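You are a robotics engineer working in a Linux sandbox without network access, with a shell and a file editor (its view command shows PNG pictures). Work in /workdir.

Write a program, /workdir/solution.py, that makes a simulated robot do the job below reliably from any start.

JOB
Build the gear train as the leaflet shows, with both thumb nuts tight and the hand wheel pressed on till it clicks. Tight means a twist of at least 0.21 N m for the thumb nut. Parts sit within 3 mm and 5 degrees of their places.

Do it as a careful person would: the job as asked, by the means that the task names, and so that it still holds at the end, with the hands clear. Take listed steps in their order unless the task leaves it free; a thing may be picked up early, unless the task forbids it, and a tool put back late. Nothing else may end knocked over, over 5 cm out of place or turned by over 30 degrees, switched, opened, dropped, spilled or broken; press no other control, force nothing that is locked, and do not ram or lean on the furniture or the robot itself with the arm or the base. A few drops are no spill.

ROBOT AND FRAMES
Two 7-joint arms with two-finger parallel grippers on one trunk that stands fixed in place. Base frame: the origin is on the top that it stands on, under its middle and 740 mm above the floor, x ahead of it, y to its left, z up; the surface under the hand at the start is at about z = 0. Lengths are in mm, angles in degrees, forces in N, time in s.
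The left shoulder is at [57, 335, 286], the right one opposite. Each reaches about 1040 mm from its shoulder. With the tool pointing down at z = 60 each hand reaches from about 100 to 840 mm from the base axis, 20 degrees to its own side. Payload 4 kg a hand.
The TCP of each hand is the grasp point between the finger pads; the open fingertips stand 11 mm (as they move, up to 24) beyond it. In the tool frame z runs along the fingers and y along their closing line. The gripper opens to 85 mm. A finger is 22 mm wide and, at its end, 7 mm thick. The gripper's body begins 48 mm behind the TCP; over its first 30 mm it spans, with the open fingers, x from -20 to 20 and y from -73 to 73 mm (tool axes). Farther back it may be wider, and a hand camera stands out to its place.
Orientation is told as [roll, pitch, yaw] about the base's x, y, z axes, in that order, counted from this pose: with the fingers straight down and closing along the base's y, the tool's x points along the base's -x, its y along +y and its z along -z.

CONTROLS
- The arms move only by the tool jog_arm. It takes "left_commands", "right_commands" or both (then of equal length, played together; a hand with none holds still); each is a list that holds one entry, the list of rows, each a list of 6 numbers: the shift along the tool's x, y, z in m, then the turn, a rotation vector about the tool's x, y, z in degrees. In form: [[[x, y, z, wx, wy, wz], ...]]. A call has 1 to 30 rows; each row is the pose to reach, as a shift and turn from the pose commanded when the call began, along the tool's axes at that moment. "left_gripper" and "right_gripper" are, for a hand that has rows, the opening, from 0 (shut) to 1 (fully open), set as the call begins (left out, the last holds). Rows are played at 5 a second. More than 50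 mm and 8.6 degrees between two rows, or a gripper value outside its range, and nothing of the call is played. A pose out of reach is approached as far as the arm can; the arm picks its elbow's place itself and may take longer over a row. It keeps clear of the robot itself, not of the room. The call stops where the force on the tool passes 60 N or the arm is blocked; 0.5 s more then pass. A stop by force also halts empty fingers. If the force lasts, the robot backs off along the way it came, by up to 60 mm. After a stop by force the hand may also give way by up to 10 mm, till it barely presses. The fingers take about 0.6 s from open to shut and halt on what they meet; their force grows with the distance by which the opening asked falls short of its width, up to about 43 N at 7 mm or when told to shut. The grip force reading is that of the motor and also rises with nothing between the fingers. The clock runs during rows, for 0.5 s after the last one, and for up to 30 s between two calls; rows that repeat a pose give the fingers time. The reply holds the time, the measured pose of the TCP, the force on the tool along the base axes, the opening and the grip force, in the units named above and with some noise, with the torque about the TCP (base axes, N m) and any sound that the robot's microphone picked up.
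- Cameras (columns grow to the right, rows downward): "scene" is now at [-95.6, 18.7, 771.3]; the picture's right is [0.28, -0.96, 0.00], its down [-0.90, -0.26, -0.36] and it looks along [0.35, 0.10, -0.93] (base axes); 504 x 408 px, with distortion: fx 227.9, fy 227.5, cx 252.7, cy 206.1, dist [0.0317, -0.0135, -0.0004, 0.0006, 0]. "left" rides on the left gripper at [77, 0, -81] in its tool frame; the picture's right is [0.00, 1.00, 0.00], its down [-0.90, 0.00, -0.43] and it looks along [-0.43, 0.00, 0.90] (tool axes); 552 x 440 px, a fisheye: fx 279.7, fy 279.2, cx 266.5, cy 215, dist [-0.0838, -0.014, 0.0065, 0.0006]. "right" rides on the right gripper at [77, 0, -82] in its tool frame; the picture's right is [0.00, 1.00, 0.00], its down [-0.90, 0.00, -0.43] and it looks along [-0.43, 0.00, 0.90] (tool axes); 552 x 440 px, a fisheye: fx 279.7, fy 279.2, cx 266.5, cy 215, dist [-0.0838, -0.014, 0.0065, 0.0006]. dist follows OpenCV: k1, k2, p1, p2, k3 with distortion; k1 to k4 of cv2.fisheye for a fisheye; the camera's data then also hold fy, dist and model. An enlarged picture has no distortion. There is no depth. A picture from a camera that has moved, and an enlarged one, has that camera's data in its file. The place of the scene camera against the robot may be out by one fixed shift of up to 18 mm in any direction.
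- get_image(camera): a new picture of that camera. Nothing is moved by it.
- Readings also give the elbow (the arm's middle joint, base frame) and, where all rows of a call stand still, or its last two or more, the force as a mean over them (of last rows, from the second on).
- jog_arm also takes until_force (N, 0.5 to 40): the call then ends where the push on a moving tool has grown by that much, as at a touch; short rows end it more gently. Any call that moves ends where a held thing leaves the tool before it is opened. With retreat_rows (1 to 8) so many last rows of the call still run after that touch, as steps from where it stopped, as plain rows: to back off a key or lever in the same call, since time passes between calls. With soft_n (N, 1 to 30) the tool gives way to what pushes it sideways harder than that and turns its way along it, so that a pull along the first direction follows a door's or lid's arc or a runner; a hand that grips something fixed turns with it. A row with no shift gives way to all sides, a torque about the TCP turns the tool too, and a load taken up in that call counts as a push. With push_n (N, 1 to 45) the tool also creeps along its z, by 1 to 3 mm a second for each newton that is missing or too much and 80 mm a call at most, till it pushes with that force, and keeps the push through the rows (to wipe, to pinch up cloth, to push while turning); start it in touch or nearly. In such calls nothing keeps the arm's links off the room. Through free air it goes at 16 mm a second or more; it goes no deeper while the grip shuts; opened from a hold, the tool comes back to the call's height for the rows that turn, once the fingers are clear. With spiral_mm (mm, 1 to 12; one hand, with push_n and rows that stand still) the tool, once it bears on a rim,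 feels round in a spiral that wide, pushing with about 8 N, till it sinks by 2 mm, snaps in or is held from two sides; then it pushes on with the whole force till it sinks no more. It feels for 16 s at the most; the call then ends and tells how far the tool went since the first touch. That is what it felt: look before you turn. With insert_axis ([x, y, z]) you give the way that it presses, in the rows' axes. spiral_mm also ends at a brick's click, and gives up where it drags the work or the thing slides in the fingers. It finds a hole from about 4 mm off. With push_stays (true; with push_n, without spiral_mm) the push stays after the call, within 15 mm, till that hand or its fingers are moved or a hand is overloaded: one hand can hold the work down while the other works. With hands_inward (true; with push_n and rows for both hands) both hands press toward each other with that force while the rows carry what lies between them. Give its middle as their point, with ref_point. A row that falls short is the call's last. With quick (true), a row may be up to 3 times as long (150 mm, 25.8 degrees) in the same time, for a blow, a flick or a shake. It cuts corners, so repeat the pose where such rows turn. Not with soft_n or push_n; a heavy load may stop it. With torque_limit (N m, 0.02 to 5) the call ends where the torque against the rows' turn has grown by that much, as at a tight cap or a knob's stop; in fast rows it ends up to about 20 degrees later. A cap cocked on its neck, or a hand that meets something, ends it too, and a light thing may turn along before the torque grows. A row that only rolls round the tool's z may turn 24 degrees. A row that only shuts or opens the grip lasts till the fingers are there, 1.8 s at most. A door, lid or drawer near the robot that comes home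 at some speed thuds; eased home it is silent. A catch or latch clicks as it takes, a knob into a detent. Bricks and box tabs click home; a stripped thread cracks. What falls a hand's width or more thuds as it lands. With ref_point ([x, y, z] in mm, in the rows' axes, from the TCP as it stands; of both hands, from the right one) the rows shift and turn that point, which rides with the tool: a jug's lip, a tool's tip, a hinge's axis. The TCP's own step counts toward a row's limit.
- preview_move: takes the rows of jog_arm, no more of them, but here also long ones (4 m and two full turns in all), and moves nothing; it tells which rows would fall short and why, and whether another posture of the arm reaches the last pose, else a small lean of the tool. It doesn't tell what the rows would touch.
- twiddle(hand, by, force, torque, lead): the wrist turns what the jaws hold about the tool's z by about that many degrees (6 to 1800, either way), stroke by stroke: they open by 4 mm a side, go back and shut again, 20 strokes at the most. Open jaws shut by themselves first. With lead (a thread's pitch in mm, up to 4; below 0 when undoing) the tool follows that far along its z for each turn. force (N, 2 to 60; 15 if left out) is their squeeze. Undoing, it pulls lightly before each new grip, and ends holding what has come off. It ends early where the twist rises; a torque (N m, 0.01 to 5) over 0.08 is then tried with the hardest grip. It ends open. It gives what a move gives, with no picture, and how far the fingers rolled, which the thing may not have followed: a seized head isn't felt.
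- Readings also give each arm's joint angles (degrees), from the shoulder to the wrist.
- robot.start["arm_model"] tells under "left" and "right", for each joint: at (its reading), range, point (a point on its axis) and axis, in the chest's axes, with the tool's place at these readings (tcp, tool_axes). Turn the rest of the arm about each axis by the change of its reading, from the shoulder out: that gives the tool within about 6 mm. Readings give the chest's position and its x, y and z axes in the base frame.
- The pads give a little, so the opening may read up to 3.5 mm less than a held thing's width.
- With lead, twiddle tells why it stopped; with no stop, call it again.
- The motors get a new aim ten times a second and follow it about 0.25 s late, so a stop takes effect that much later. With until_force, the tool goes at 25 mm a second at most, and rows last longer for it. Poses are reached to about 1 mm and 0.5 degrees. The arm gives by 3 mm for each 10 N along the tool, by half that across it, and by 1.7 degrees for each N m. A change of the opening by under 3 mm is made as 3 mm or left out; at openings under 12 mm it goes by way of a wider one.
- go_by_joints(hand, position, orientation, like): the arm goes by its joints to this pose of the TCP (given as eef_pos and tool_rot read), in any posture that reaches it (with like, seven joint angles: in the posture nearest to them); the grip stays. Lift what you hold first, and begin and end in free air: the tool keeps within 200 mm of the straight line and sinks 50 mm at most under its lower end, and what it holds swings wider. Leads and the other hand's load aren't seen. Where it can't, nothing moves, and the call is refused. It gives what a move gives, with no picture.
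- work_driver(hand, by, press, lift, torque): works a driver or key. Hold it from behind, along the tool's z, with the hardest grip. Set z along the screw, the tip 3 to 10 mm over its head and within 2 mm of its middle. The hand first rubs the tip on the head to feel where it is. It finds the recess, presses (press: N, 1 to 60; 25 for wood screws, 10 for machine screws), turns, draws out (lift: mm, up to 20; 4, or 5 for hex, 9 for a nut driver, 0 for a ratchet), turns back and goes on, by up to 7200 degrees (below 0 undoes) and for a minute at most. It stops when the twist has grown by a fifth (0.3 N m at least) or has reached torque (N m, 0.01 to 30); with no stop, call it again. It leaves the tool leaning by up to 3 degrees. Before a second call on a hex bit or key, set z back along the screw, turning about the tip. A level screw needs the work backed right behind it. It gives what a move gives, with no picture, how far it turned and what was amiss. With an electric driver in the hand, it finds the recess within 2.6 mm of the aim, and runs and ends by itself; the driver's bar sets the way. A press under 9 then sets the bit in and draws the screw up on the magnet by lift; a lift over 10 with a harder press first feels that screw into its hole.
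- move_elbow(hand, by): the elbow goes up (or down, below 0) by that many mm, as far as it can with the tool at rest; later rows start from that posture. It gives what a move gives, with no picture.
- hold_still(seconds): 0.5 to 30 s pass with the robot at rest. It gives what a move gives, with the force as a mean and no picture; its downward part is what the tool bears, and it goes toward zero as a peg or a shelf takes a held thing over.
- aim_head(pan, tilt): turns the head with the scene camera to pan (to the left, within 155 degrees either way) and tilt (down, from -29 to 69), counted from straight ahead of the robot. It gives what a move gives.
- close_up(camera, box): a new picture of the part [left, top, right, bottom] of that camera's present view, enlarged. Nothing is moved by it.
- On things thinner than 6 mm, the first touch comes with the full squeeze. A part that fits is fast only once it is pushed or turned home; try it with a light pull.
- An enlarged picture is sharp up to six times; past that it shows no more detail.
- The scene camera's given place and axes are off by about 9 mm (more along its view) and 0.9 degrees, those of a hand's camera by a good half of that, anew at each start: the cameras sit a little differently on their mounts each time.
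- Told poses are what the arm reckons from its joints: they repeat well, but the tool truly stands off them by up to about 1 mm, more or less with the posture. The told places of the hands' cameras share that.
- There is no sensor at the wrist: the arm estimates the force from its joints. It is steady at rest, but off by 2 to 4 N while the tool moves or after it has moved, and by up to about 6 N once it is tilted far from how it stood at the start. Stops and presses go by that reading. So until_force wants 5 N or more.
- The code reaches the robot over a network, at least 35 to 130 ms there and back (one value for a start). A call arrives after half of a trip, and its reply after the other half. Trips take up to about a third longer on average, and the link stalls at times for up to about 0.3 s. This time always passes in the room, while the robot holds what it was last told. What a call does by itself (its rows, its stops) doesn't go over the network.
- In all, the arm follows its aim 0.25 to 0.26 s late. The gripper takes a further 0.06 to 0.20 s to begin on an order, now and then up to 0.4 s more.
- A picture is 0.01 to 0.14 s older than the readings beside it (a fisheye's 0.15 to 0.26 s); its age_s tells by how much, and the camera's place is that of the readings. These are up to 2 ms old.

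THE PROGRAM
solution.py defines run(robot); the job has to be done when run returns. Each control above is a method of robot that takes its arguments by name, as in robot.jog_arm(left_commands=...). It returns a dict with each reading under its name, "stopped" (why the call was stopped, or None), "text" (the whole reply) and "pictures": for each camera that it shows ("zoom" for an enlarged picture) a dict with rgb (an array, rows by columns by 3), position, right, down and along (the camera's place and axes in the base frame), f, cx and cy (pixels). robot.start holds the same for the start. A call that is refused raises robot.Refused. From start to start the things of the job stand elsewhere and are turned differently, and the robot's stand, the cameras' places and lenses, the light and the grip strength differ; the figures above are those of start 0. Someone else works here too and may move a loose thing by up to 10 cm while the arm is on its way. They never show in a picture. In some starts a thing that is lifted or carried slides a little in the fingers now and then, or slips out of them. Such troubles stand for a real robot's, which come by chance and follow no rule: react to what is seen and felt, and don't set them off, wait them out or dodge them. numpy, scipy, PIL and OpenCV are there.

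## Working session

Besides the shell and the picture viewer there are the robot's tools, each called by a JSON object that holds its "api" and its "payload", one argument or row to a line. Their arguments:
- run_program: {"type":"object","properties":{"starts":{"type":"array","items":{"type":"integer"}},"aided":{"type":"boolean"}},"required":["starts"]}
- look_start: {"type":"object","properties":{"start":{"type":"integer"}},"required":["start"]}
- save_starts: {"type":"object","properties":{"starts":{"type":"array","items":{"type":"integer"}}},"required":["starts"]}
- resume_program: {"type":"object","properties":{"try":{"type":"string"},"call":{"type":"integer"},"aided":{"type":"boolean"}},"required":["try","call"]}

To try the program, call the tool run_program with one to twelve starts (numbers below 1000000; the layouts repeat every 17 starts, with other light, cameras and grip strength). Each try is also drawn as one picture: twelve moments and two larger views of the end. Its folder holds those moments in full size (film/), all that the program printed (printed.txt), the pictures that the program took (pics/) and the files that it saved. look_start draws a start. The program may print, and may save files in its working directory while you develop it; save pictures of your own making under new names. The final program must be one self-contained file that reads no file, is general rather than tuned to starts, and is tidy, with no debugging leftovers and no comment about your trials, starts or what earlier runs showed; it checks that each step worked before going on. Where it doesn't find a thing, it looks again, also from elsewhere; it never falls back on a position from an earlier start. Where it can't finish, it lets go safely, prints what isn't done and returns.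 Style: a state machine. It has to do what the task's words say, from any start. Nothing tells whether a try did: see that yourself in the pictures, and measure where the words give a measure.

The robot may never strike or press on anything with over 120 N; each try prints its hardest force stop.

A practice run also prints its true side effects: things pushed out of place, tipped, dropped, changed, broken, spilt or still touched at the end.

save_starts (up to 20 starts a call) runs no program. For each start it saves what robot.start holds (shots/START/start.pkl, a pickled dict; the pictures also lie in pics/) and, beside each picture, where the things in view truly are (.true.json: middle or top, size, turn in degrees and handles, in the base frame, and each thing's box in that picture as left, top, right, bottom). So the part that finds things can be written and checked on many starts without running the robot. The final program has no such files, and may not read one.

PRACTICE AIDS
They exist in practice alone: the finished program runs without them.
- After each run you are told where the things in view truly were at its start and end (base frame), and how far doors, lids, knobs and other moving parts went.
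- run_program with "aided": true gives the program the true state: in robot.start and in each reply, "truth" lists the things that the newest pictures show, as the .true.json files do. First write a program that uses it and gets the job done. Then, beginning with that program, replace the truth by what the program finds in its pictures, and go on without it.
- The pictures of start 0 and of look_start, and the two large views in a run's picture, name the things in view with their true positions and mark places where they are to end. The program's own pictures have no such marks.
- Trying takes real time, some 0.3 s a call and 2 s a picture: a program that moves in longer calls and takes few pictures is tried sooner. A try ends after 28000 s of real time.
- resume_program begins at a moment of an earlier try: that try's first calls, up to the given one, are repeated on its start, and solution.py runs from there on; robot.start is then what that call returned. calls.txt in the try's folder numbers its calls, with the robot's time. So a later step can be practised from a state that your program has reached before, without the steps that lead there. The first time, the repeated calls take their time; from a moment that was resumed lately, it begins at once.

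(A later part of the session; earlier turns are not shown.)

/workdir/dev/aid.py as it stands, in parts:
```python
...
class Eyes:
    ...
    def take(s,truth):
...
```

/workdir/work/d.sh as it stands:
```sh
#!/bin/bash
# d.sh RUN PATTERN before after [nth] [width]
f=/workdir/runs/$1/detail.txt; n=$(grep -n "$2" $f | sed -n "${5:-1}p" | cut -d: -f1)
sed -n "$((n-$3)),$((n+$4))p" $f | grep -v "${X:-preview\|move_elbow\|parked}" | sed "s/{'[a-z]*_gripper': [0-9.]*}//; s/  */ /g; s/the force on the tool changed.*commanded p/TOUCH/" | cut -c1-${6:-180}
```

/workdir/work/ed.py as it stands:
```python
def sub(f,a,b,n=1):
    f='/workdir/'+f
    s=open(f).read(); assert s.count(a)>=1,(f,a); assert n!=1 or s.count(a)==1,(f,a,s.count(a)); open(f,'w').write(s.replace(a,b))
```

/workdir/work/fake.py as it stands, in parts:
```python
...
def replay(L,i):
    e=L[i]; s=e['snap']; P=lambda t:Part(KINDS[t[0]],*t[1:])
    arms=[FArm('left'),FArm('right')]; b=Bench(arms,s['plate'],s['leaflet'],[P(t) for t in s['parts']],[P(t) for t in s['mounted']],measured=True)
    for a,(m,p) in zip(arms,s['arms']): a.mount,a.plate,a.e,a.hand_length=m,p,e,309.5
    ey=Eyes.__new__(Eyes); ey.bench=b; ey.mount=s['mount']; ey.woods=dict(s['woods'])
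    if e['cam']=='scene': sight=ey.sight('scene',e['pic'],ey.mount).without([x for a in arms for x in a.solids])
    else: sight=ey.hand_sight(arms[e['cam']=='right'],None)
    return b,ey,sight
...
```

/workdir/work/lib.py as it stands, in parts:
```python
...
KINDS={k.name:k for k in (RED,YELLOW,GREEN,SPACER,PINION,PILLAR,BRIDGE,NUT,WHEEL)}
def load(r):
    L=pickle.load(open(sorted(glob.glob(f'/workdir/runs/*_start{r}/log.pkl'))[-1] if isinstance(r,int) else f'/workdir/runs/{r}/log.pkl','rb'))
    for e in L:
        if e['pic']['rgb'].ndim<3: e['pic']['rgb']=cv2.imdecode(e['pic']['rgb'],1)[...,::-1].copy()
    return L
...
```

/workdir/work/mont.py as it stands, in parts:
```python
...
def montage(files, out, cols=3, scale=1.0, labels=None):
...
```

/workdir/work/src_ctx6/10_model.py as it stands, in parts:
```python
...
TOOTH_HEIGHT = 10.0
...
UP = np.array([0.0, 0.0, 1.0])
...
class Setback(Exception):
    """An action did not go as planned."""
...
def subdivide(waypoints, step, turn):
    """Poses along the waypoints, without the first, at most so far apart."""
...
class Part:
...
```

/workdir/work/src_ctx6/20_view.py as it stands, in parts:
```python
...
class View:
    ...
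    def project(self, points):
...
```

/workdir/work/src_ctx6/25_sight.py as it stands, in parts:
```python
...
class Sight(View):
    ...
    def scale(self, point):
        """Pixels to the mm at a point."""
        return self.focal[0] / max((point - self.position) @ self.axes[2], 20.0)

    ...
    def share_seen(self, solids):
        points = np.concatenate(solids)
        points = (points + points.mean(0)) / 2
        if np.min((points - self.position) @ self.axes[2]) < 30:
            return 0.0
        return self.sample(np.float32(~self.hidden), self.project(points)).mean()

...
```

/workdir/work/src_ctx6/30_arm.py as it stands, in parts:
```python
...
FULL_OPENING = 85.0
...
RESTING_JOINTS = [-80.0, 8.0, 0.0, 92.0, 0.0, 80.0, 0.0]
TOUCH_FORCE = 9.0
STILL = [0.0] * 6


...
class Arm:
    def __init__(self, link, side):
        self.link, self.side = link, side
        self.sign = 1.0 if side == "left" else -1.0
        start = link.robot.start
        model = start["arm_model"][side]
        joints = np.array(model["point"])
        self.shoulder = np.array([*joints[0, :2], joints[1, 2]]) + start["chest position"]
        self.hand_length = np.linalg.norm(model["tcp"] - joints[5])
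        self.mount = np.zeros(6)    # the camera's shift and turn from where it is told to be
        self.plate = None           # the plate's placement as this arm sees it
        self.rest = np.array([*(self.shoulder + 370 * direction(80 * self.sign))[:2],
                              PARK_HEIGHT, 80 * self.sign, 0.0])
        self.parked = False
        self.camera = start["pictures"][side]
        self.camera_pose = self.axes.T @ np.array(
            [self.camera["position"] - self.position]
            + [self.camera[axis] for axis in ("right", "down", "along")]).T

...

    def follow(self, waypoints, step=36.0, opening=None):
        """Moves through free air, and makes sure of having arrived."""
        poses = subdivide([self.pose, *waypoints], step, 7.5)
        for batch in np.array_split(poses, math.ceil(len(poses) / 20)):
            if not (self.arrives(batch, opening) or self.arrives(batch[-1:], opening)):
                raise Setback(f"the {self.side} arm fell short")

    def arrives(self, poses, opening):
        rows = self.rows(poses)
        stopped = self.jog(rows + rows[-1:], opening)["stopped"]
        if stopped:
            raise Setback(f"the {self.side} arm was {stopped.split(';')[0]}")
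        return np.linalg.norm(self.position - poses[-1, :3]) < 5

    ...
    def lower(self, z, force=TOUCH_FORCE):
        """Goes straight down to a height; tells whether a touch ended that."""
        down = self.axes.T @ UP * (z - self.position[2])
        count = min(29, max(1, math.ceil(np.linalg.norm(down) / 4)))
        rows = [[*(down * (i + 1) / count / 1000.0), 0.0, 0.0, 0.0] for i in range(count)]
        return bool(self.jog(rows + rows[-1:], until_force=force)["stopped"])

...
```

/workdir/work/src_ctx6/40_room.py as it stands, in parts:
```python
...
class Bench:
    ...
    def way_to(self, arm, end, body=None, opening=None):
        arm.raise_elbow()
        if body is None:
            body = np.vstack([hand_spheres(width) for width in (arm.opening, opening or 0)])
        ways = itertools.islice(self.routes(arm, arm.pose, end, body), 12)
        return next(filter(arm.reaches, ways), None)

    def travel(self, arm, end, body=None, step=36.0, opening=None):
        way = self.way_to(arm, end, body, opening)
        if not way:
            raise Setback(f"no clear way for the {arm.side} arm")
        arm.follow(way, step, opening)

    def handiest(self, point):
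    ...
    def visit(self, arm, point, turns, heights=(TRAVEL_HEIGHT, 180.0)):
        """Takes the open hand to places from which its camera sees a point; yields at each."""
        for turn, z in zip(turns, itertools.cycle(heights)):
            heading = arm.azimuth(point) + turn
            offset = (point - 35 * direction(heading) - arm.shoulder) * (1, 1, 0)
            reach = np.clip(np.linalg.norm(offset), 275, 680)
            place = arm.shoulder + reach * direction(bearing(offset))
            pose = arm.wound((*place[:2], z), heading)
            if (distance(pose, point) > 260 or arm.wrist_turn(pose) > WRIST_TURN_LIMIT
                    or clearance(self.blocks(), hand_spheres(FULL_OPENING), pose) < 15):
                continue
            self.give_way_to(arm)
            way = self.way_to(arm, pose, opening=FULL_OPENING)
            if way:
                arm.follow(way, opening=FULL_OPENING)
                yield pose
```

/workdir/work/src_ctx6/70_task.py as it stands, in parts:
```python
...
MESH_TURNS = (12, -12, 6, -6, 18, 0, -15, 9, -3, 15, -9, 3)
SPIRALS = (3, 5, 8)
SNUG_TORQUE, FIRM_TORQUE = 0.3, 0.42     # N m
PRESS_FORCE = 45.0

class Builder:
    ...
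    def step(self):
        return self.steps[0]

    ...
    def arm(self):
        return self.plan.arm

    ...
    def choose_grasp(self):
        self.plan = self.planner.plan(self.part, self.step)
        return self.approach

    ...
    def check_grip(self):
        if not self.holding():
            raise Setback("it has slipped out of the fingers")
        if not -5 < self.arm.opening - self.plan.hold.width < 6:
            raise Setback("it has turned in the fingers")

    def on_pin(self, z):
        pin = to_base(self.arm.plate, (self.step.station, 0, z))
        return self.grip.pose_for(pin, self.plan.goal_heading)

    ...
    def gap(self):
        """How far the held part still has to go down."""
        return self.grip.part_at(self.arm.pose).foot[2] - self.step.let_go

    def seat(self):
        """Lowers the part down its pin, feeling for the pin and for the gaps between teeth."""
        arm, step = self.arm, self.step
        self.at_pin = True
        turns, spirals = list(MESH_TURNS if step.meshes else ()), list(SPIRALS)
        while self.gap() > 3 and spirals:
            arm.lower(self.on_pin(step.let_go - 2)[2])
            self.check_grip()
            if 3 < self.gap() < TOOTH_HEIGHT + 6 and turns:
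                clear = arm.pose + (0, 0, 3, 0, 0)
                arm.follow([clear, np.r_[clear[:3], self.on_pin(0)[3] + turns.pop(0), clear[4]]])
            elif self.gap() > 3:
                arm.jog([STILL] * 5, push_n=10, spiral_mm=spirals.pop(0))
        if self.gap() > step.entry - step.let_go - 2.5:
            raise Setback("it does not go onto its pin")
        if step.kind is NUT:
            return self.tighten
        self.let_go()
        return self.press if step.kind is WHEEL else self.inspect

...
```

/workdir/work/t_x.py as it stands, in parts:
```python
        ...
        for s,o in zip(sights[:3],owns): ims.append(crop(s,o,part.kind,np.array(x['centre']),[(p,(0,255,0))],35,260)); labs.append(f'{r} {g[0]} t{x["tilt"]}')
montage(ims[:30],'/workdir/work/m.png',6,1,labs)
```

```bash
cd /workdir; work/d.sh 024_start137 "SETBACK it is not on its pin" 22 58 1 230
```

```text
 pic 146 left
 630 1171.5 l [ 216.4 -140.9 122.7 -75.1 0.3] w44.4/0 F[-1.9 0.5 3.1] | [217.0, -140.0, 8.0] rel [ -1.3 -0.8 114.7] tilt 0 z [0.0, 15.0]
 631 1174.9 l [ 216.2 -141.3 71.2 -75.1 0.2] w44.4/0 F[-1.4 1.4 2.9] {'until_force': 9.0} | [217.0, -140.0, 8.0] rel [-1.3 -1.1 63.2] tilt 0 z [0.0, 15.0]
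 pic 147 left
 part thumb nut [105.8 -66.1 0. ] yaw -0 tilt -0 q 1.00 | err [-1.2 0.9 -0.5] tilt 180
 part thumb nut [ 216.6 -140.9 0. ] yaw 0 tilt 0 q 0.98 checked | err [-0.4 -0.9 -0.5] tilt 0
GRASP thumb nut cpu 37
 634 1177.1 l [ 216.4 -140.4 71.4 -75.1 -0.4] w44.4/0 F[-0.5 1.1 2.4] | [217.0, -140.0, 8.0] rel [ 0.2 -1. 63.4] tilt 0 z [0.0, 15.0]
 635 1180.3 l [ 216.6 -141.2 25.8 -75.1 -0.4] w44.4/0 F[-0.7 1.9 3. ] {'until_force': 9.0} | [217.0, -140.0, 8.0] rel [-0.9 -0.8 17.8] tilt 0 z [0.0, 15.0]
 636 1181.9 l [ 216.5 -140.3 25.9 -75.1 -0.3] w26.7/39 F[-1.2 1.3 2.9] | [216.0, -139.0, 8.0] rel [-1.3 0.1 17.9] tilt 0 z [0.0, 15.0]
 637 1183.6 l [ 217. -140.7 124.2 -75.1 -0.2] w26.7/38 F[-0.1 1.3 0.4] | [217.0, -140.0, 106.0] rel [-0.6 -0.1 18.2] tilt 0 z [98.0, 113.0]
CARRY thumb nut cpu 37
 638 1188.1 l [369.2 191.1 123.3 44.8 -0.5] w26.4/39 F[-2.1 0.2 1.6] | [369.0, 191.0, 109.0] rel [-0.1 -0.1 14.3] tilt 0 z [102.0, 117.0] !!SLIDE
ALIGN thumb nut cpu 37
 639 1189.1 l [368.9 191.7 105.9 45.2 -0.1] w26.4/39 F[-3.1 2.4 3.5] | [368.0, 192.0, 92.0] rel [-0.4 -0.9 13.9] tilt 1 z [84.0, 99.0]
SEAT thumb nut cpu 37
 640 1190.9 l [369.6 190.9 93.7 45.2 -0.1] w26.4/38 F[-1. 2.3 3.7] {'until_force': 9.0} row 6 (left hand): TOUCH | [369.0, 191.0, 79.0] rel [-0.3 -0.5 14.7] tilt 1 z [72.0, 87.0]
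TIGHTEN thumb nut cpu 37
 641 1192.7 l [369.6 190.8 93.7 45.2 -0.1] w42.3/0 F[-0.9 2.1 3.5] | [361.0, 177.0, 72.0] rel [-15.8 3.6 21.7] tilt 90 z [55.0, 89.0]
 642 1193.7 l [370.2 191.2 127.8 45.2 -0.1] w42.3/0 F[-0.9 1.9 0.7] | [361.0, 177.0, 72.0] rel [-16.5 3.4 55.8] tilt 90 z [55.0, 89.0]
INSPECT thumb nut cpu 37
 pic 148 left
SETBACK it is not on its pin
RECOVER thumb nut cpu 37
TAKE_STOCK thumb nut cpu 37
 646 1199.7 l [397.9 404.7 320. 80.1 -0. ] w85.3/0 F[-0.6 -0.7 1.1] | [361.0, 177.0, 72.0] rel [-230.7 3.2 248. ] tilt 90 z [55.0, 89.0]
 647 1203.2 l [125. 693.6 320.7 80.1 0.2] w85.3/0 F[-1.3 0.1 1. ] | [361.0, 177.0, 72.0] rel [-469.2 321.3 247.1] tilt 90 z [55.0, 89.0]
 pic 149 scene
 pic 150 scene
 pic 151 scene
 pic 152 scene
 pic 153 scene
 pic 154 scene
 part hand wheel [262.4 -93. -0. ] yaw -0 tilt 0 q 0.99 | err [ 0.4 -0. -0. ] tilt 0
 part thumb nut [105.9 -66.1 0. ] yaw -0 tilt -0 q 1.00 | err [-1.1 0.9 -0.5] tilt 180
FIND thumb nut cpu 37
EXAMINE thumb nut cpu 37
 part thumb nut [105.9 -66.1 0. ] yaw -0 tilt -0 q 1.00 checked | err [-1.1 0.9 -0.5] tilt 180
FIND thumb nut cpu 37
CHOOSE_GRASP thumb nut cpu 37
 plan left [105.9 -66.1 0. ] [314.9 0. 2.5 28. 16. 0. 0. ] 45 None
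APPROACH thumb nut cpu 37
 656 1212.2 l [153.9 683.9 314.5 -45.3 0.1] w44.4/0 F[-3.9 1.7 1.1] | [361.0, 177.0, 72.0] rel [505.6 208.9 243.7] tilt 90 z [55.0, 89.0]
 657 1216.3 l [435. 301.9 222.1 -45.2 0.1] w44.4/0 F[-0.6 3.1 1.4] | [361.0, 177.0, 72.0] rel [ 36.2 140. 150.7] tilt 90 z [55.0, 89.0]
 658 1220.5 l [106.1 -65.9 126.2 -45. -0.2] w44.4/0 F[-0.8 2.3 1.4] | [107.0, -67.0, 8.0] rel [ 1.8 0.6 118.2] tilt 180 z [0.0, 15.0]
 pic 155 left
 661 1222.8 l [106.9 -68.2 122.9 -45.1 0.4] w44.4/0 F[-1.4 1.8 2.1] | [107.0, -67.0, 8.0] rel [ -1.6 -0.5 114.9] tilt 180 z [0.0, 15.0]
 662 1226.1 l [106.5 -68.6 71.7 -45. 0.4] w44.4/0 F[-2. 1.3 3.5] {'until_force': 9.0} | [107.0, -67.0, 8.0] rel [-1.2 -1.3 63.7] tilt 180 z [0.0, 15.0]
 pic 156 left
 part thumb nut [107.2 -68.6 -0. ] yaw -0 tilt -0 q 0.96 checked | err [ 0.2 -1.6 -0.5] tilt 180
GRASP thumb nut cpu 38
 665 1228.4 l [107.7 -68.6 71.9 -45.5 -0.3] w44.4/0 F[-0.9 1.6 2.4] | [107.0, -67.0, 8.0] rel [-1.3 -0.4 63.9] tilt 180 z [0.0, 15.0]
 666 1229.3 l [106.5 -68.5 71.7 -45. 0.1] w44.4/0 F[-1. 1.7 1.5] | [107.0, -67.0, 8.0] rel [-0.8 -1.6 63.7] tilt 180 z [0.0, 15.0]
 667 1230.3 l [107.7 -68.4 71.9 -45. 0.1] w44.4/0 F[-1.1 1.6 1.6] | [107.0, -67.0, 8.0] rel [-1.6 -0.7 63.9] tilt 180 z [0.0, 15.0]
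 668 1233.5 l [106.9 -68.3 25.6 -45. 0.1] w44.4/0 F[-1.9 1.2 2.5] {'until_force': 9.0} | [107.0, -67.0, 8.0] rel [-0.9 -1. 17.6] tilt 180 z [0.0, 15.0]
 669 1235.2 l [107. -68.6 26.1 -45.5 -0.1] w27.5/39 F[-1.5 0.7 2.5] | [106.0, -67.0, 8.0] rel [-1.8 -0.4 18.1] tilt 180 z [0.0, 15.0]
 670 1237.0 l [106.9 -67.7 124.1 -45.6 -0.1] w27.5/39 F[-1. 0.3 -0.1] | [106.0, -67.0, 105.0] rel [-1.1 0.2 19.1] tilt 180 z [98.0, 113.0]
CARRY thumb nut cpu 38
 671 1241.0 l [368.5 192.6 122.9 45.1 -0.3] w27.5/39 F[-2.9 1. 1.1] | [368.0, 192.0, 104.0] rel [-0.7 0.1 18.9] tilt 180 z [97.0, 112.0]
ALIGN thumb nut cpu 38
 672 1242.2 l [370.2 191.9 108.8 45.1 -0.4] w27.5/38 F[-1.8 2.4 10.3] | [369.0, 192.0, 90.0] rel [-0.6 -1. 18.8] tilt 171 z [80.0, 101.0]
 673 1243.2 l [370.9 191.7 107.6 45.2 0. ] w27.5/39 F[-0.7 2.2 10. ] | [370.0, 192.0, 89.0] rel [-0.4 -0.9 18.6] tilt 165 z [77.0, 101.0]
 674 1244.2 l [370. 191.7 106.6 44.8 0. ] w27.5/39 F[0.1 2.1 9.9] | [369.0, 192.0, 88.0] rel [-0.5 -0.8 18.6] tilt 160 z [75.0, 102.0]
SEAT thumb nut cpu 38
 675 1245.4 l [372.2 191.2 104.4 44.8 0.1] w26.7/39 F[-1.7 0.6 2.4] {'until_force': 9.0} row 3 (left hand): TOUCH | [372.0, 191.0, 87.0] rel [-0.3 -0.1 17.4] tilt 143 z [69.0, 104.0]
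 676 1254.9 l [373.1 196. 92.9 44.1 0.4] w26.7/39 F[-0.4 0.8 3.4] {'push_n': 10, 'spiral_mm': 3} stopped in row 5 (left hand): it sank and bears again, or is hel ['the left tool went since the first touch: [0.8, 4.6, -8.1]'] | [37
TIGHTEN thumb nut cpu 38
 677 1256.6 l [373.1 196. 92.8 44.1 0.4] w43.5/0 F[-0.7 0.5 2.1] | [373.0, 196.0, 75.0] rel [-0.2 -0.1 17.8] tilt 144 z [58.0, 92.0]
 678 1257.6 l [369.6 191.5 91.9 45. -0. ] w43.5/0 F[-0.9 1.9 3.5] | [373.0, 196.0, 75.0] rel [ 5.6 -0.7 16.9] tilt 144 z [58.0, 92.0]
 679 1258.9 l [369.7 191.5 92. 45. -0. ] w43.5/0 F[-1. 1.7 3.4] | [373.0, 196.0, 75.0] rel [ 5.5 -0.8 17. ] tilt 144 z [58.0, 92.0]
 680 1259.9 l [369.9 192.3 128.5 45. 0.1] w43.5/0 F[-1.7 0.9 -0.1] | [373.0, 196.0, 75.0] rel [ 4.7 -0.6 53.5] tilt 144 z [58.0, 92.0]
INSPECT thumb nut cpu 38
 pic 157 left
SETBACK it is not home
RECOVER thumb nut cpu 38
TAKE_STOCK thumb nut cpu 38
 683 1264.6 l [396.9 405.1 318.9 79.7 -0.3] w85.3/0 F[-0.6 1.3 0.9] | [373.0, 196.0, 75.0] rel [-208.7 12.6 245.1] tilt 144 z [58.0, 92.0]
```

```bash
cd /workdir; for r in 018_start120 018_start132 018_start126; do work/d.sh $r "SEAT thumb nut" 0 9 1 230;  work/d.sh $r "SEAT hand wheel" 0 14 1 230; done; grep -h "SLIDE" runs/01[5-9]*/printed.txt runs/02*/printed.txt | cut -c1-150 | head -40
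```

```text
SEAT thumb nut cpu 15
 289 562.5 r [370. 193.6 92.4 44.4 0.3] w28.0 F[-1.6 -1. 5.4] {'until_force': 9.0} | [370.0, 193.0, 74.0] rel [-0.5 0.5 18.4] tilt 0 z [66.0, 81.0]
TIGHTEN thumb nut cpu 15
 290 624.6 r [ 369.4 193.5 89.4 -125.9 0.2] w41.6 F[-0.2 1. 0.6] {'by': 1800, 'force': 15, 'torque': 0.3, 'lead': 1.25} ['fingers rolled: 890.0', 'strokes: 6'] | [370.0, 193.0, 71.0] rel [-0. -0.7 18.4] tilt 0 z [63.0, 78.0]
 291 697.5 r [ 369.6 193.7 86.9 -126.7 0.1] w41.6 F[-1.4 -0.6 0.9] {'by': 1800, 'force': 15, 'torque': 0.3, 'lead': 1.25} ['fingers rolled: 900.0', 'strokes: 6'] | [370.0, 193.0, 68.0] rel [ 0.3 -0.8 18.9] tilt 0 z [60.0, 75.0]
 292 737.3 r [369.6 193.7 84.5 -71.5 -0.2] w41.6 F[-0.5 0.2 0. ] {'by': 1800, 'force': 15, 'torque': 0.3, 'lead': 1.25} the twist at the wrist rose to the torque asked for ['fingers rolled: 322.0', 'strokes: 4', 'stopped: the twis
 293 738.7 r [369.6 193.7 84.6 -71.5 -0.2] w41.6 F[-0.1 0. -0.1] | [370.0, 193.0, 66.0] rel [ 0.9 -0.3 18.6] tilt 0 z [59.0, 74.0]
 294 740.0 r [369.7 193.3 128.2 -71.5 0. ] w41.6 F[-0.2 -1.9 -0.4] | [370.0, 193.0, 66.0] rel [ 0.4 -0.2 62.2] tilt 0 z [59.0, 74.0]
INSPECT thumb nut cpu 15
 pic 49 right
SEAT hand wheel cpu 16
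 341 1000.5 l [ 262.3 84.7 104.1 -135.6 -0.4] w35.6 F[-0.8 -1. -0.1] {'until_force': 9.0} row 5 (left hand): TOUCH | [262.0, 84.0, 86.0] rel [ 0.8 -0.3 18.1] tilt 1 z [75.0, 97.0]
 342 1003.8 l [ 263.4 85.4 96.2 -135.2 -0.2] w35.6 F[ 0. -0.4 1.1] {'push_n': 10, 'spiral_mm': 3} stopped in row 5 (left hand): it sank and bears again, or is hel ['the left tool went since the first touch: [0.6, 0.6, -7.5]'] | [2
 343 1005.7 l [ 263.4 85.4 96.1 -135.2 -0.2] w48.8 F[ 0.1 -0.6 -0.1] | [263.0, 85.0, 78.0] rel [ 0.6 -0. 18.1] tilt 0 z [67.0, 89.0]
 344 1006.7 l [ 263. 85.1 127.8 -135.2 -0.2] w48.8 F[-0.2 -0.7 -1.7] | [263.0, 85.0, 78.0] rel [ 0.2 -0.2 49.8] tilt 0 z [67.0, 89.0]
PRESS hand wheel cpu 16
 345 1008.6 l [ 262.9 85.1 127.7 -135.2 -0.2] w0.0 F[ 0. -0.3 -1.7] | [263.0, 85.0, 78.0] rel [ 0.2 -0.3 49.7] tilt 0 z [67.0, 89.0]
 346 1009.6 l [ 262.2 85.2 124.2 -135.2 0.2] w0.0 F[-0.7 -0.2 -0.1] | [263.0, 85.0, 78.0] rel [-0.6 -0.5 46.2] tilt 0 z [67.0, 89.0]
 347 1011.3 l [ 261.8 85.3 113.4 -135.2 0.2] w0.0 F[0.3 0.2 2.1] {'until_force': 9.0} row 5 (left hand): TOUCH | [263.0, 85.0, 78.0] rel [-0.8 -0.9 35.4] tilt 0 z [67.0, 89.0]
 348 1015.0 l [ 262.4 83.9 111.8 -135.3 -0.2] w0.0 F[-3.9 5.8 43.9] {'push_n': 45.0} ['heard: snap'] | [263.0, 84.0, 77.0] rel [-0.4 -0. 34.8] tilt 2 z [65.0, 89.0]
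 349 1016.4 l [ 261.9 85.6 119.7 -135.2 0.2] w0.0 F[-1.2 -0.2 -2.2] | [262.0, 86.0, 77.0] rel [-0.5 0.4 42.7] tilt 0 z [66.0, 88.0]
 350 1017.5 l [ 262. 85.1 138. -135.2 0.2] w0.0 F[-0.4 -0.7 -1.3] | [262.0, 86.0, 77.0] rel [-0.8 0.3 61. ] tilt 0 z [66.0, 88.0]
 351 1019.3 l [ 261.9 85.1 137.8 -135.2 0.2] w51.6 F[-0.5 -0.7 -1.3] | [262.0, 86.0, 77.0] rel [-0.9 0.2 60.8] tilt 0 z [66.0, 88.0]
INSPECT hand wheel cpu 16
 pic 55 left
SEAT thumb nut cpu 15
 267 483.7 l [368.5 194.4 98.1 45.4 -0.5] w28.1 F[-1.2 -1.2 -2.1] {'until_force': 9.0} row 5 (left hand): TOUCH | [368.0, 194.0, 80.0] rel [-0.5 -0.1 18.1] tilt 0 z [72.0, 87.0]
 268 501.5 l [369.8 193.1 91.8 45.9 -0.2] w28.1 F[1.4 7.7 4.6] {'push_n': 10, 'spiral_mm': 3} ['the left tool went since the first touch: [0.0, -0.2, -0.5]'] | [370.0, 193.0, 74.0] rel [ 0.1 0.3 17.8] tilt 0 z [66.0, 81.0]
TIGHTEN thumb nut cpu 15
 269 567.4 l [ 369. 192.4 89.8 -255. 0.2] w41.6 F[-0.9 -0.3 -1.1] {'by': 1800, 'force': 15, 'torque': 0.3, 'lead': 1.25} ['fingers rolled: 1020.0', 'strokes: 6'] | [370.0, 193.0, 70.0] rel [ 0.3 1.1 19.8] tilt 0 z [63.0, 78.0]
 270 640.5 l [ 369.7 192.7 86.2 -255.7 0.2] w41.6 F[-0.5 1. -1.7] {'by': 1800, 'force': 15, 'torque': 0.3, 'lead': 1.25} ['fingers rolled: 900.0', 'strokes: 6'] | [370.0, 193.0, 67.0] rel [ 0.1 0.3 19.2] tilt 0 z [60.0, 75.0]
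 271 678.0 l [369.7 192.6 86.2 -88.6 0. ] w41.6 F[-0.8 0.7 -1.9] {'by': 1800, 'force': 15, 'torque': 0.3, 'lead': 1.25} the twist at the wrist rose to the torque asked for ['fingers rolled: 234.0', 'strokes: 4', 'stopped: the twis
 272 679.4 l [369.7 192.6 86.2 -88.6 0. ] w41.6 F[-0.9 0.6 -2. ] | [370.0, 193.0, 66.0] rel [-0.4 -0.3 20.2] tilt 0 z [59.0, 74.0]
 273 680.6 l [369.2 192.9 128.1 -88.6 0. ] w41.6 F[-0.9 -0.7 -3. ] | [370.0, 193.0, 66.0] rel [-0.1 -0.9 62.1] tilt 0 z [59.0, 74.0]
INSPECT thumb nut cpu 15
SEAT hand wheel cpu 17
 325 938.9 r [261.7 85.6 103. 45.8 0.2] w35.9 F[1. 0.3 1.2] {'until_force': 9.0} row 5 (right hand): TOUCH | [263.0, 86.0, 85.0] rel [ 1.1 0.7 18. ] tilt 0 z [74.0, 97.0]
 326 956.5 r [261.7 85.9 95.8 45.6 0.3] w35.9 F[-1. -2.7 8.7] {'push_n': 10, 'spiral_mm': 3} ['the right tool went since the first touch: [-0.3, 0.4, 0.0]'] | [263.0, 87.0, 78.0] rel [ 1.6 0.1 17.8] tilt 1 z [67.0, 89.0]
 327 958.5 r [261.6 85.8 95.9 45.6 0.3] w49.1 F[ 0.1 -0.9 1.2] | [263.0, 86.0, 78.0] rel [ 1. 0.9 17.9] tilt 0 z [67.0, 89.0]
 328 959.5 r [261.5 86. 123.4 45.1 0.3] w49.1 F[ 1.2 0.3 -0.5] | [263.0, 86.0, 78.0] rel [ 0.8 1.1 45.4] tilt 0 z [67.0, 89.0]
PRESS hand wheel cpu 17
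 329 961.3 r [261.5 86. 123.2 45.1 0.3] w0.0 F[ 1.2 0.2 -0.5] | [263.0, 86.0, 78.0] rel [ 0.8 1.1 45.2] tilt 0 z [67.0, 89.0]
 330 962.3 r [261.6 84.7 124.4 45.1 0.3] w0.0 F[0.5 0.8 0.7] | [263.0, 86.0, 78.0] rel [ 1.7 0.1 46.4] tilt 0 z [67.0, 89.0]
 331 964.1 r [261.4 85.8 112.9 45.1 0.2] w0.0 F[-0.5 -0.5 3.8] {'until_force': 9.0} row 5 (right hand): TOUCH | [263.0, 86.0, 78.0] rel [ 1.1 1. 34.9] tilt 0 z [67.0, 89.0]
 332 967.7 r [261.2 87.2 111.5 45.1 0.1] w0.0 F[ -5.6 -11.4 45.4] {'push_n': 45.0} ['heard: snap'] | [262.0, 87.0, 77.0] rel [ 0.4 0.7 34.5] tilt 2 z [65.0, 88.0]
 333 969.1 r [261.3 85.6 114. 45.1 0.3] w0.0 F[-0.3 -1.1 0.6] | [262.0, 85.0, 77.0] rel [-0.1 0.9 37. ] tilt 0 z [66.0, 88.0]
 334 970.1 r [261.3 85.5 137.6 45.1 0.3] w0.0 F[0.5 0.2 0.4] | [262.0, 85.0, 77.0] rel [-0.2 0.8 60.6] tilt 0 z [66.0, 88.0]
 335 971.9 r [261.2 85.4 137.7 45.1 0.3] w50.7 F[0.5 0.1 0.4] | [262.0, 85.0, 77.0] rel [-0. 0.8 60.7] tilt 0 z [66.0, 88.0]
INSPECT hand wheel cpu 17
 pic 62 right
SEAT thumb nut cpu 15
 264 470.4 r [370.2 193.3 91.6 45. -0.1] w27.9 F[-1.6 -0.9 4.1] {'until_force': 9.0} | [370.0, 193.0, 74.0] rel [-0.3 0.1 17.6] tilt 0 z [66.0, 81.0]
TIGHTEN thumb nut cpu 15
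 265 531.8 r [ 369.9 193.6 89.3 -125.4 -0.4] w41.5 F[ 0.2 -1.9 1.3] {'by': 1800, 'force': 15, 'torque': 0.3, 'lead': 1.25} ['fingers rolled: 890.0', 'strokes: 6'] | [370.0, 193.0, 71.0] rel [ 0.6 -0.4 18.3] tilt 0 z [63.0, 78.0]
 266 591.3 r [ 370. 193.1 86.4 -125.7 -0.4] w41.5 F[-0.4 -2.9 0.5] {'by': 1800, 'force': 15, 'torque': 0.3, 'lead': 1.25} ['fingers rolled: 720.0', 'strokes: 5'] | [370.0, 193.0, 68.0] rel [ 0.2 0. 18.4] tilt 0 z [61.0, 76.0]
 267 644.1 r [370.1 192.7 85. -68.5 -0.1] w41.5 F[ 0.8 -1.3 -0.4] {'by': 1800, 'force': 15, 'torque': 0.3, 'lead': 1.25} the twist at the wrist rose to the torque asked for ['fingers rolled: 502.0', 'strokes: 5', 'stopped: the twi
 268 645.5 r [370.1 192.7 84.9 -68.5 -0.1] w41.5 F[ 0.9 -1.2 -0.5] | [370.0, 193.0, 66.0] rel [-0.3 0.2 18.9] tilt 0 z [59.0, 74.0]
 269 646.6 r [370. 193. 128.6 -68.5 -0.3] w41.5 F[-0.7 -2.4 0.5] | [370.0, 193.0, 66.0] rel [ 0.3 0. 62.6] tilt 0 z [59.0, 74.0]
INSPECT thumb nut cpu 15
 pic 47 right
SEAT hand wheel cpu 16
 318 901.1 l [ 262.7 85. 104. -134.4 0.2] w35.7 F[-0.3 -0.5 -0.3] {'until_force': 9.0} row 5 (left hand): TOUCH | [263.0, 85.0, 86.0] rel [-0.3 -0.1 18. ] tilt 0 z [75.0, 97.0]
 319 904.1 l [ 262.4 85.6 96.6 -134.6 -0.1] w35.7 F[-1.4 0.1 1.6] {'push_n': 10, 'spiral_mm': 3} stopped in row 5 (left hand): it sank and bears again, or is hel ['the left tool went since the first touch: [-0.5, 0.3, -7.6]'] | [2
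 320 905.7 l [ 262.5 85.6 96.6 -134.6 -0.1] w49.0 F[-1.1 0. 0.2] | [262.0, 85.0, 78.0] rel [ 0.8 -0. 18.6] tilt 0 z [67.0, 89.0]
 321 906.6 l [ 262.8 85.5 127.9 -134.6 -0.1] w49.0 F[-2.1 -0.5 1.1] | [262.0, 85.0, 78.0] rel [ 1. 0.4 49.9] tilt 0 z [67.0, 89.0]
PRESS hand wheel cpu 16
 322 908.4 l [ 262.8 85.4 127.8 -134.6 -0.1] w0.0 F[-2.3 -0.3 1.1] | [262.0, 85.0, 78.0] rel [ 0.9 0.5 49.8] tilt 0 z [67.0, 89.0]
 323 909.4 l [ 261.5 85.5 123.5 -134.6 -0.1] w0.0 F[-1.7 -1.2 1.2] | [262.0, 85.0, 78.0] rel [ 0.1 -0.6 45.5] tilt 0 z [67.0, 89.0]
 324 910.3 l [ 262.7 85.3 123.8 -134.6 0.3] w0.0 F[-1.6 -0.4 1.4] | [262.0, 85.0, 78.0] rel [ 0.5 0.1 45.8] tilt 0 z [67.0, 89.0]
 325 911.8 l [ 263. 84.9 113. -134.6 0.2] w0.0 F[-2.6 0.4 1.8] {'until_force': 9.0} row 5 (left hand): TOUCH | [262.0, 85.0, 78.0] rel [ 0.5 0.7 35. ] tilt 0 z [67.0, 89.0]
 326 915.4 l [ 264. 84. 111.6 -134.6 -0.1] w0.0 F[-4.2 6.3 46.7] {'push_n': 45.0} ['heard: snap'] | [263.0, 84.0, 77.0] rel [ 0.8 0.8 34.6] tilt 2 z [65.0, 89.0]
 327 916.8 l [ 262.4 85.4 118. -134.5 0.3] w0.0 F[-1.2 -0.6 0. ] | [262.0, 85.0, 77.0] rel [ 0.4 -0.1 41. ] tilt 0 z [66.0, 88.0]
 328 917.7 l [ 262.5 85.6 138.2 -134.6 0.3] w0.0 F[-2.5 -1. -0.6] | [262.0, 85.0, 77.0] rel [ 0.5 -0.3 61.2] tilt 0 z [66.0, 88.0]
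 329 919.5 l [ 262.5 85.6 138.1 -134.6 0.3] w51.7 F[-2.6 -0.9 -0.7] | [262.0, 85.0, 77.0] rel [ 0.5 -0.3 61.1] tilt 0 z [66.0, 88.0]
INSPECT hand wheel cpu 16
SLIDE green gear carry [-0.2 -0.6 -3.1] 1
SLIDE thumb nut carry [ 11.1 -12.7  97.3] 9
SLIDE yellow gear align [-1.6  1.2  0.6] 1
SLIDE long pillar align [1.7 0.1 1.3] 1
SLIDE long pillar carry [-0.   2.2  0.4] 0
SLIDE long pillar carry [  9.5 -69.8 111.9] 90
SLIDE long pillar grasp [0. 0. 0.] 90
SLIDE long pillar carry [ 0.5  0.2 -0.7] 32
SLIDE green gear align [-0.7  0.5 -1.9] 0
SLIDE thumb nut carry [ 0.3  0.1 -4.3] 1
SLIDE long pillar grasp [0. 0. 0.] 90
SLIDE long pillar grasp [0. 0. 0.] 90
SLIDE long pillar carry [-0.9  0.3  0.6] 43
SLIDE long pillar carry [ 0.6 -0.8 -0. ] 22
SLIDE long pillar set_down [0.2 0.7 0.1] 22
SLIDE long pillar set_down [-0.7 -0.1 -0.8] 22
SLIDE long pillar grasp [0. 0. 0.] 90
SLIDE long pillar carry [-0.   0.4 -0.3] 89
SLIDE long pillar set_down [-0.1  0.   0.1] 89
SLIDE long pillar set_down [-0.3  0.4  0.2] 90
SLIDE short spacer grasp [0. 0. 0.] 90
SLIDE short spacer carry [-0.6 -1.1  0.1] 50
SLIDE short spacer set_down [ 0.2 -0.   0.1] 50
SLIDE short spacer set_down [-0.   0.8  0.4] 50
SLIDE long pillar grasp [0. 0. 0.] 90
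SLIDE long pillar carry [ 0.1 -0.7 -0.6] 179
SLIDE long pillar set_down [-0.1 -0.1 -0.1] 179
SLIDE long pillar set_down [-0.1  0.7 -0.3] 179
SLIDE long pillar grasp [0. 0. 0.] 180
SLIDE long pillar carry [-0.9  0.   0. ] 180
SLIDE long pillar align [ 0.5 -0.5 -0. ] 180
SLIDE short spacer grasp [0. 0. 0.] 90
SLIDE short spacer carry [-0.3  0.7 -0.6] 34
SLIDE short spacer set_down [-0.4 -0.   0. ] 34
SLIDE short spacer set_down [ 0.5 -0.2 -0.1] 34
SLIDE short spacer grasp [0. 0. 0.] 90
SLIDE long pillar grasp [0. 0. 0.] 90
SLIDE long pillar carry [0.4 0.  0.6] 142
SLIDE long pillar set_down [ 0.1 -0.1 -0. ] 142
SLIDE long pillar set_down [ 0.1  0.1 -0.4] 142
```

```bash
cd /workdir/work; cat > e1.py <<'EOF'
from ed import sub
sub('src/30_arm.py','''        self.parked = False
        self.camera =''','''        self.parked = False
        self.way_back = []          # along the way that it last took
        self.camera =''')
sub('src/30_arm.py','''    def follow(self, waypoints, step=36.0, opening=None):
        """Moves through free air, and makes sure of having arrived."""
        poses = subdivide([self.pose, *waypoints], step, 7.5)
        for batch in np.array_split(poses, math.ceil(len(poses) / 20)):
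            if not (self.arrives(batch, opening) or self.arrives(batch[-1:], opening)):
                raise Setback(f"the {self.side} arm fell short")
''','''    def take(self, way, step=36.0, opening=None):
        start, self.way_back = self.pose, []
        self.follow(way, step, opening)
        self.way_back = [*way[::-1], start]

    def follow(self, waypoints, step=36.0, opening=None):
        """Moves through free air, and makes sure of having arrived."""
        poses = subdivide([self.pose, *waypoints], step, ROW_TURN)
        for batch in np.array_split(poses, math.ceil(len(poses) / 20)):
            if not self.arrives(batch, opening):
                rest = subdivide([self.pose, batch[-1]], step, ROW_TURN)
                if len(rest) > 2 or not self.arrives(rest, opening):
                    raise Setback(f"the {self.side} arm fell short")
''')
sub('src/30_arm.py','''TOUCH_FORCE = 9.0
''','''TOUCH_FORCE = 9.0
ROW_TURN = 7.5
''')
sub('src/40_room.py','''        way = self.way_to(arm, end, body, opening)
        if not way:
            raise Setback(f"no clear way for the {arm.side} arm")
        arm.follow(way, step, opening)
''','''        """An empty hand that finds no way on first goes back the way it came."""
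        way = self.way_to(arm, end, body, opening)
        if not way and body is None and arm.way_back:
            arm.take(arm.way_back)
            way = self.way_to(arm, end, body, opening)
        if not way:
            raise Setback(f"no clear way for the {arm.side} arm")
        arm.take(way, step, opening)
''')
sub('src/40_room.py','''                arm.follow(way, opening=FULL_OPENING)
                yield pose''','''                arm.take(way, opening=FULL_OPENING)
                yield pose''')
sub('src/70_task.py','''            arm.lower(self.on_pin(step.let_go - 2)[2])
            self.check_grip()
            if 3 < self.gap() < TOOTH_HEIGHT + 6 and turns:''','''            touched = arm.lower(self.on_pin(step.let_go - 2)[2])
            self.check_grip()
            maybe_on_top = touched and self.gap() + SLIDE > step.entry - step.let_go
            if 3 < self.gap() < TOOTH_HEIGHT + 6 and turns:''')
sub('src/70_task.py','''            elif self.gap() > 3:
''','''            elif self.gap() > 3 or maybe_on_top:
''')
sub('src/70_task.py','''SPIRALS = (3, 5, 8)
''','''SPIRALS = (3, 5, 8)
SLIDE = 7.0                 # by so much a part may have slid in the fingers
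''')
EOF
python3 e1.py
cat > t_inv.py <<'EOF'
from fake import *
import glob
ims=[];labs=[]
runs=sorted(glob.glob('/workdir/runs/02[2-4]_*/log.pkl'))
for f in runs:
    r=f.split('/')[-2]; L=load(r); n={}
    for i,e in enumerate(L):
        if e['cam']=='scene' or e['state'] not in('examine','approach','search','inspect'): continue
        for t in e['truth'] or []:
            if t['name'] in('thumb nut','hand wheel') and e['kind']==t['name'] and (t['tilt']>170 or t['tilt']<3):
                key=(t['name'],t['tilt']>90)
                if n.get(key,0)>=(5 if key[1] else 1): continue
                b,ey,s=replay(L,i); kind=KINDS[t['name']]; c=np.array(t['centre'],float)
                p=Part(kind,c-kind.height/2*UP)
                if s.share_seen(p.solids)<.9: continue
                n[key]=n.get(key,0)+1
                px=s.project(c); k=150/(2*26*s.scale(c)); M=np.array([[k,0,75-k*px[0]],[0,k,75-k*px[1]]])
                ims.append((key,cv2.warpAffine(s.rgb[...,::-1].copy(),M,(150,150),flags=cv2.INTER_CUBIC),f"{r[-3:]} {i} {t['tilt']}"))
ims.sort(key=lambda x:x[0])
montage([x[1] for x in ims],'/workdir/work/m.png',10,1,[x[2] for x in ims]); print(len(ims))
EOF
python3 t_inv.py
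```

```text
11
```

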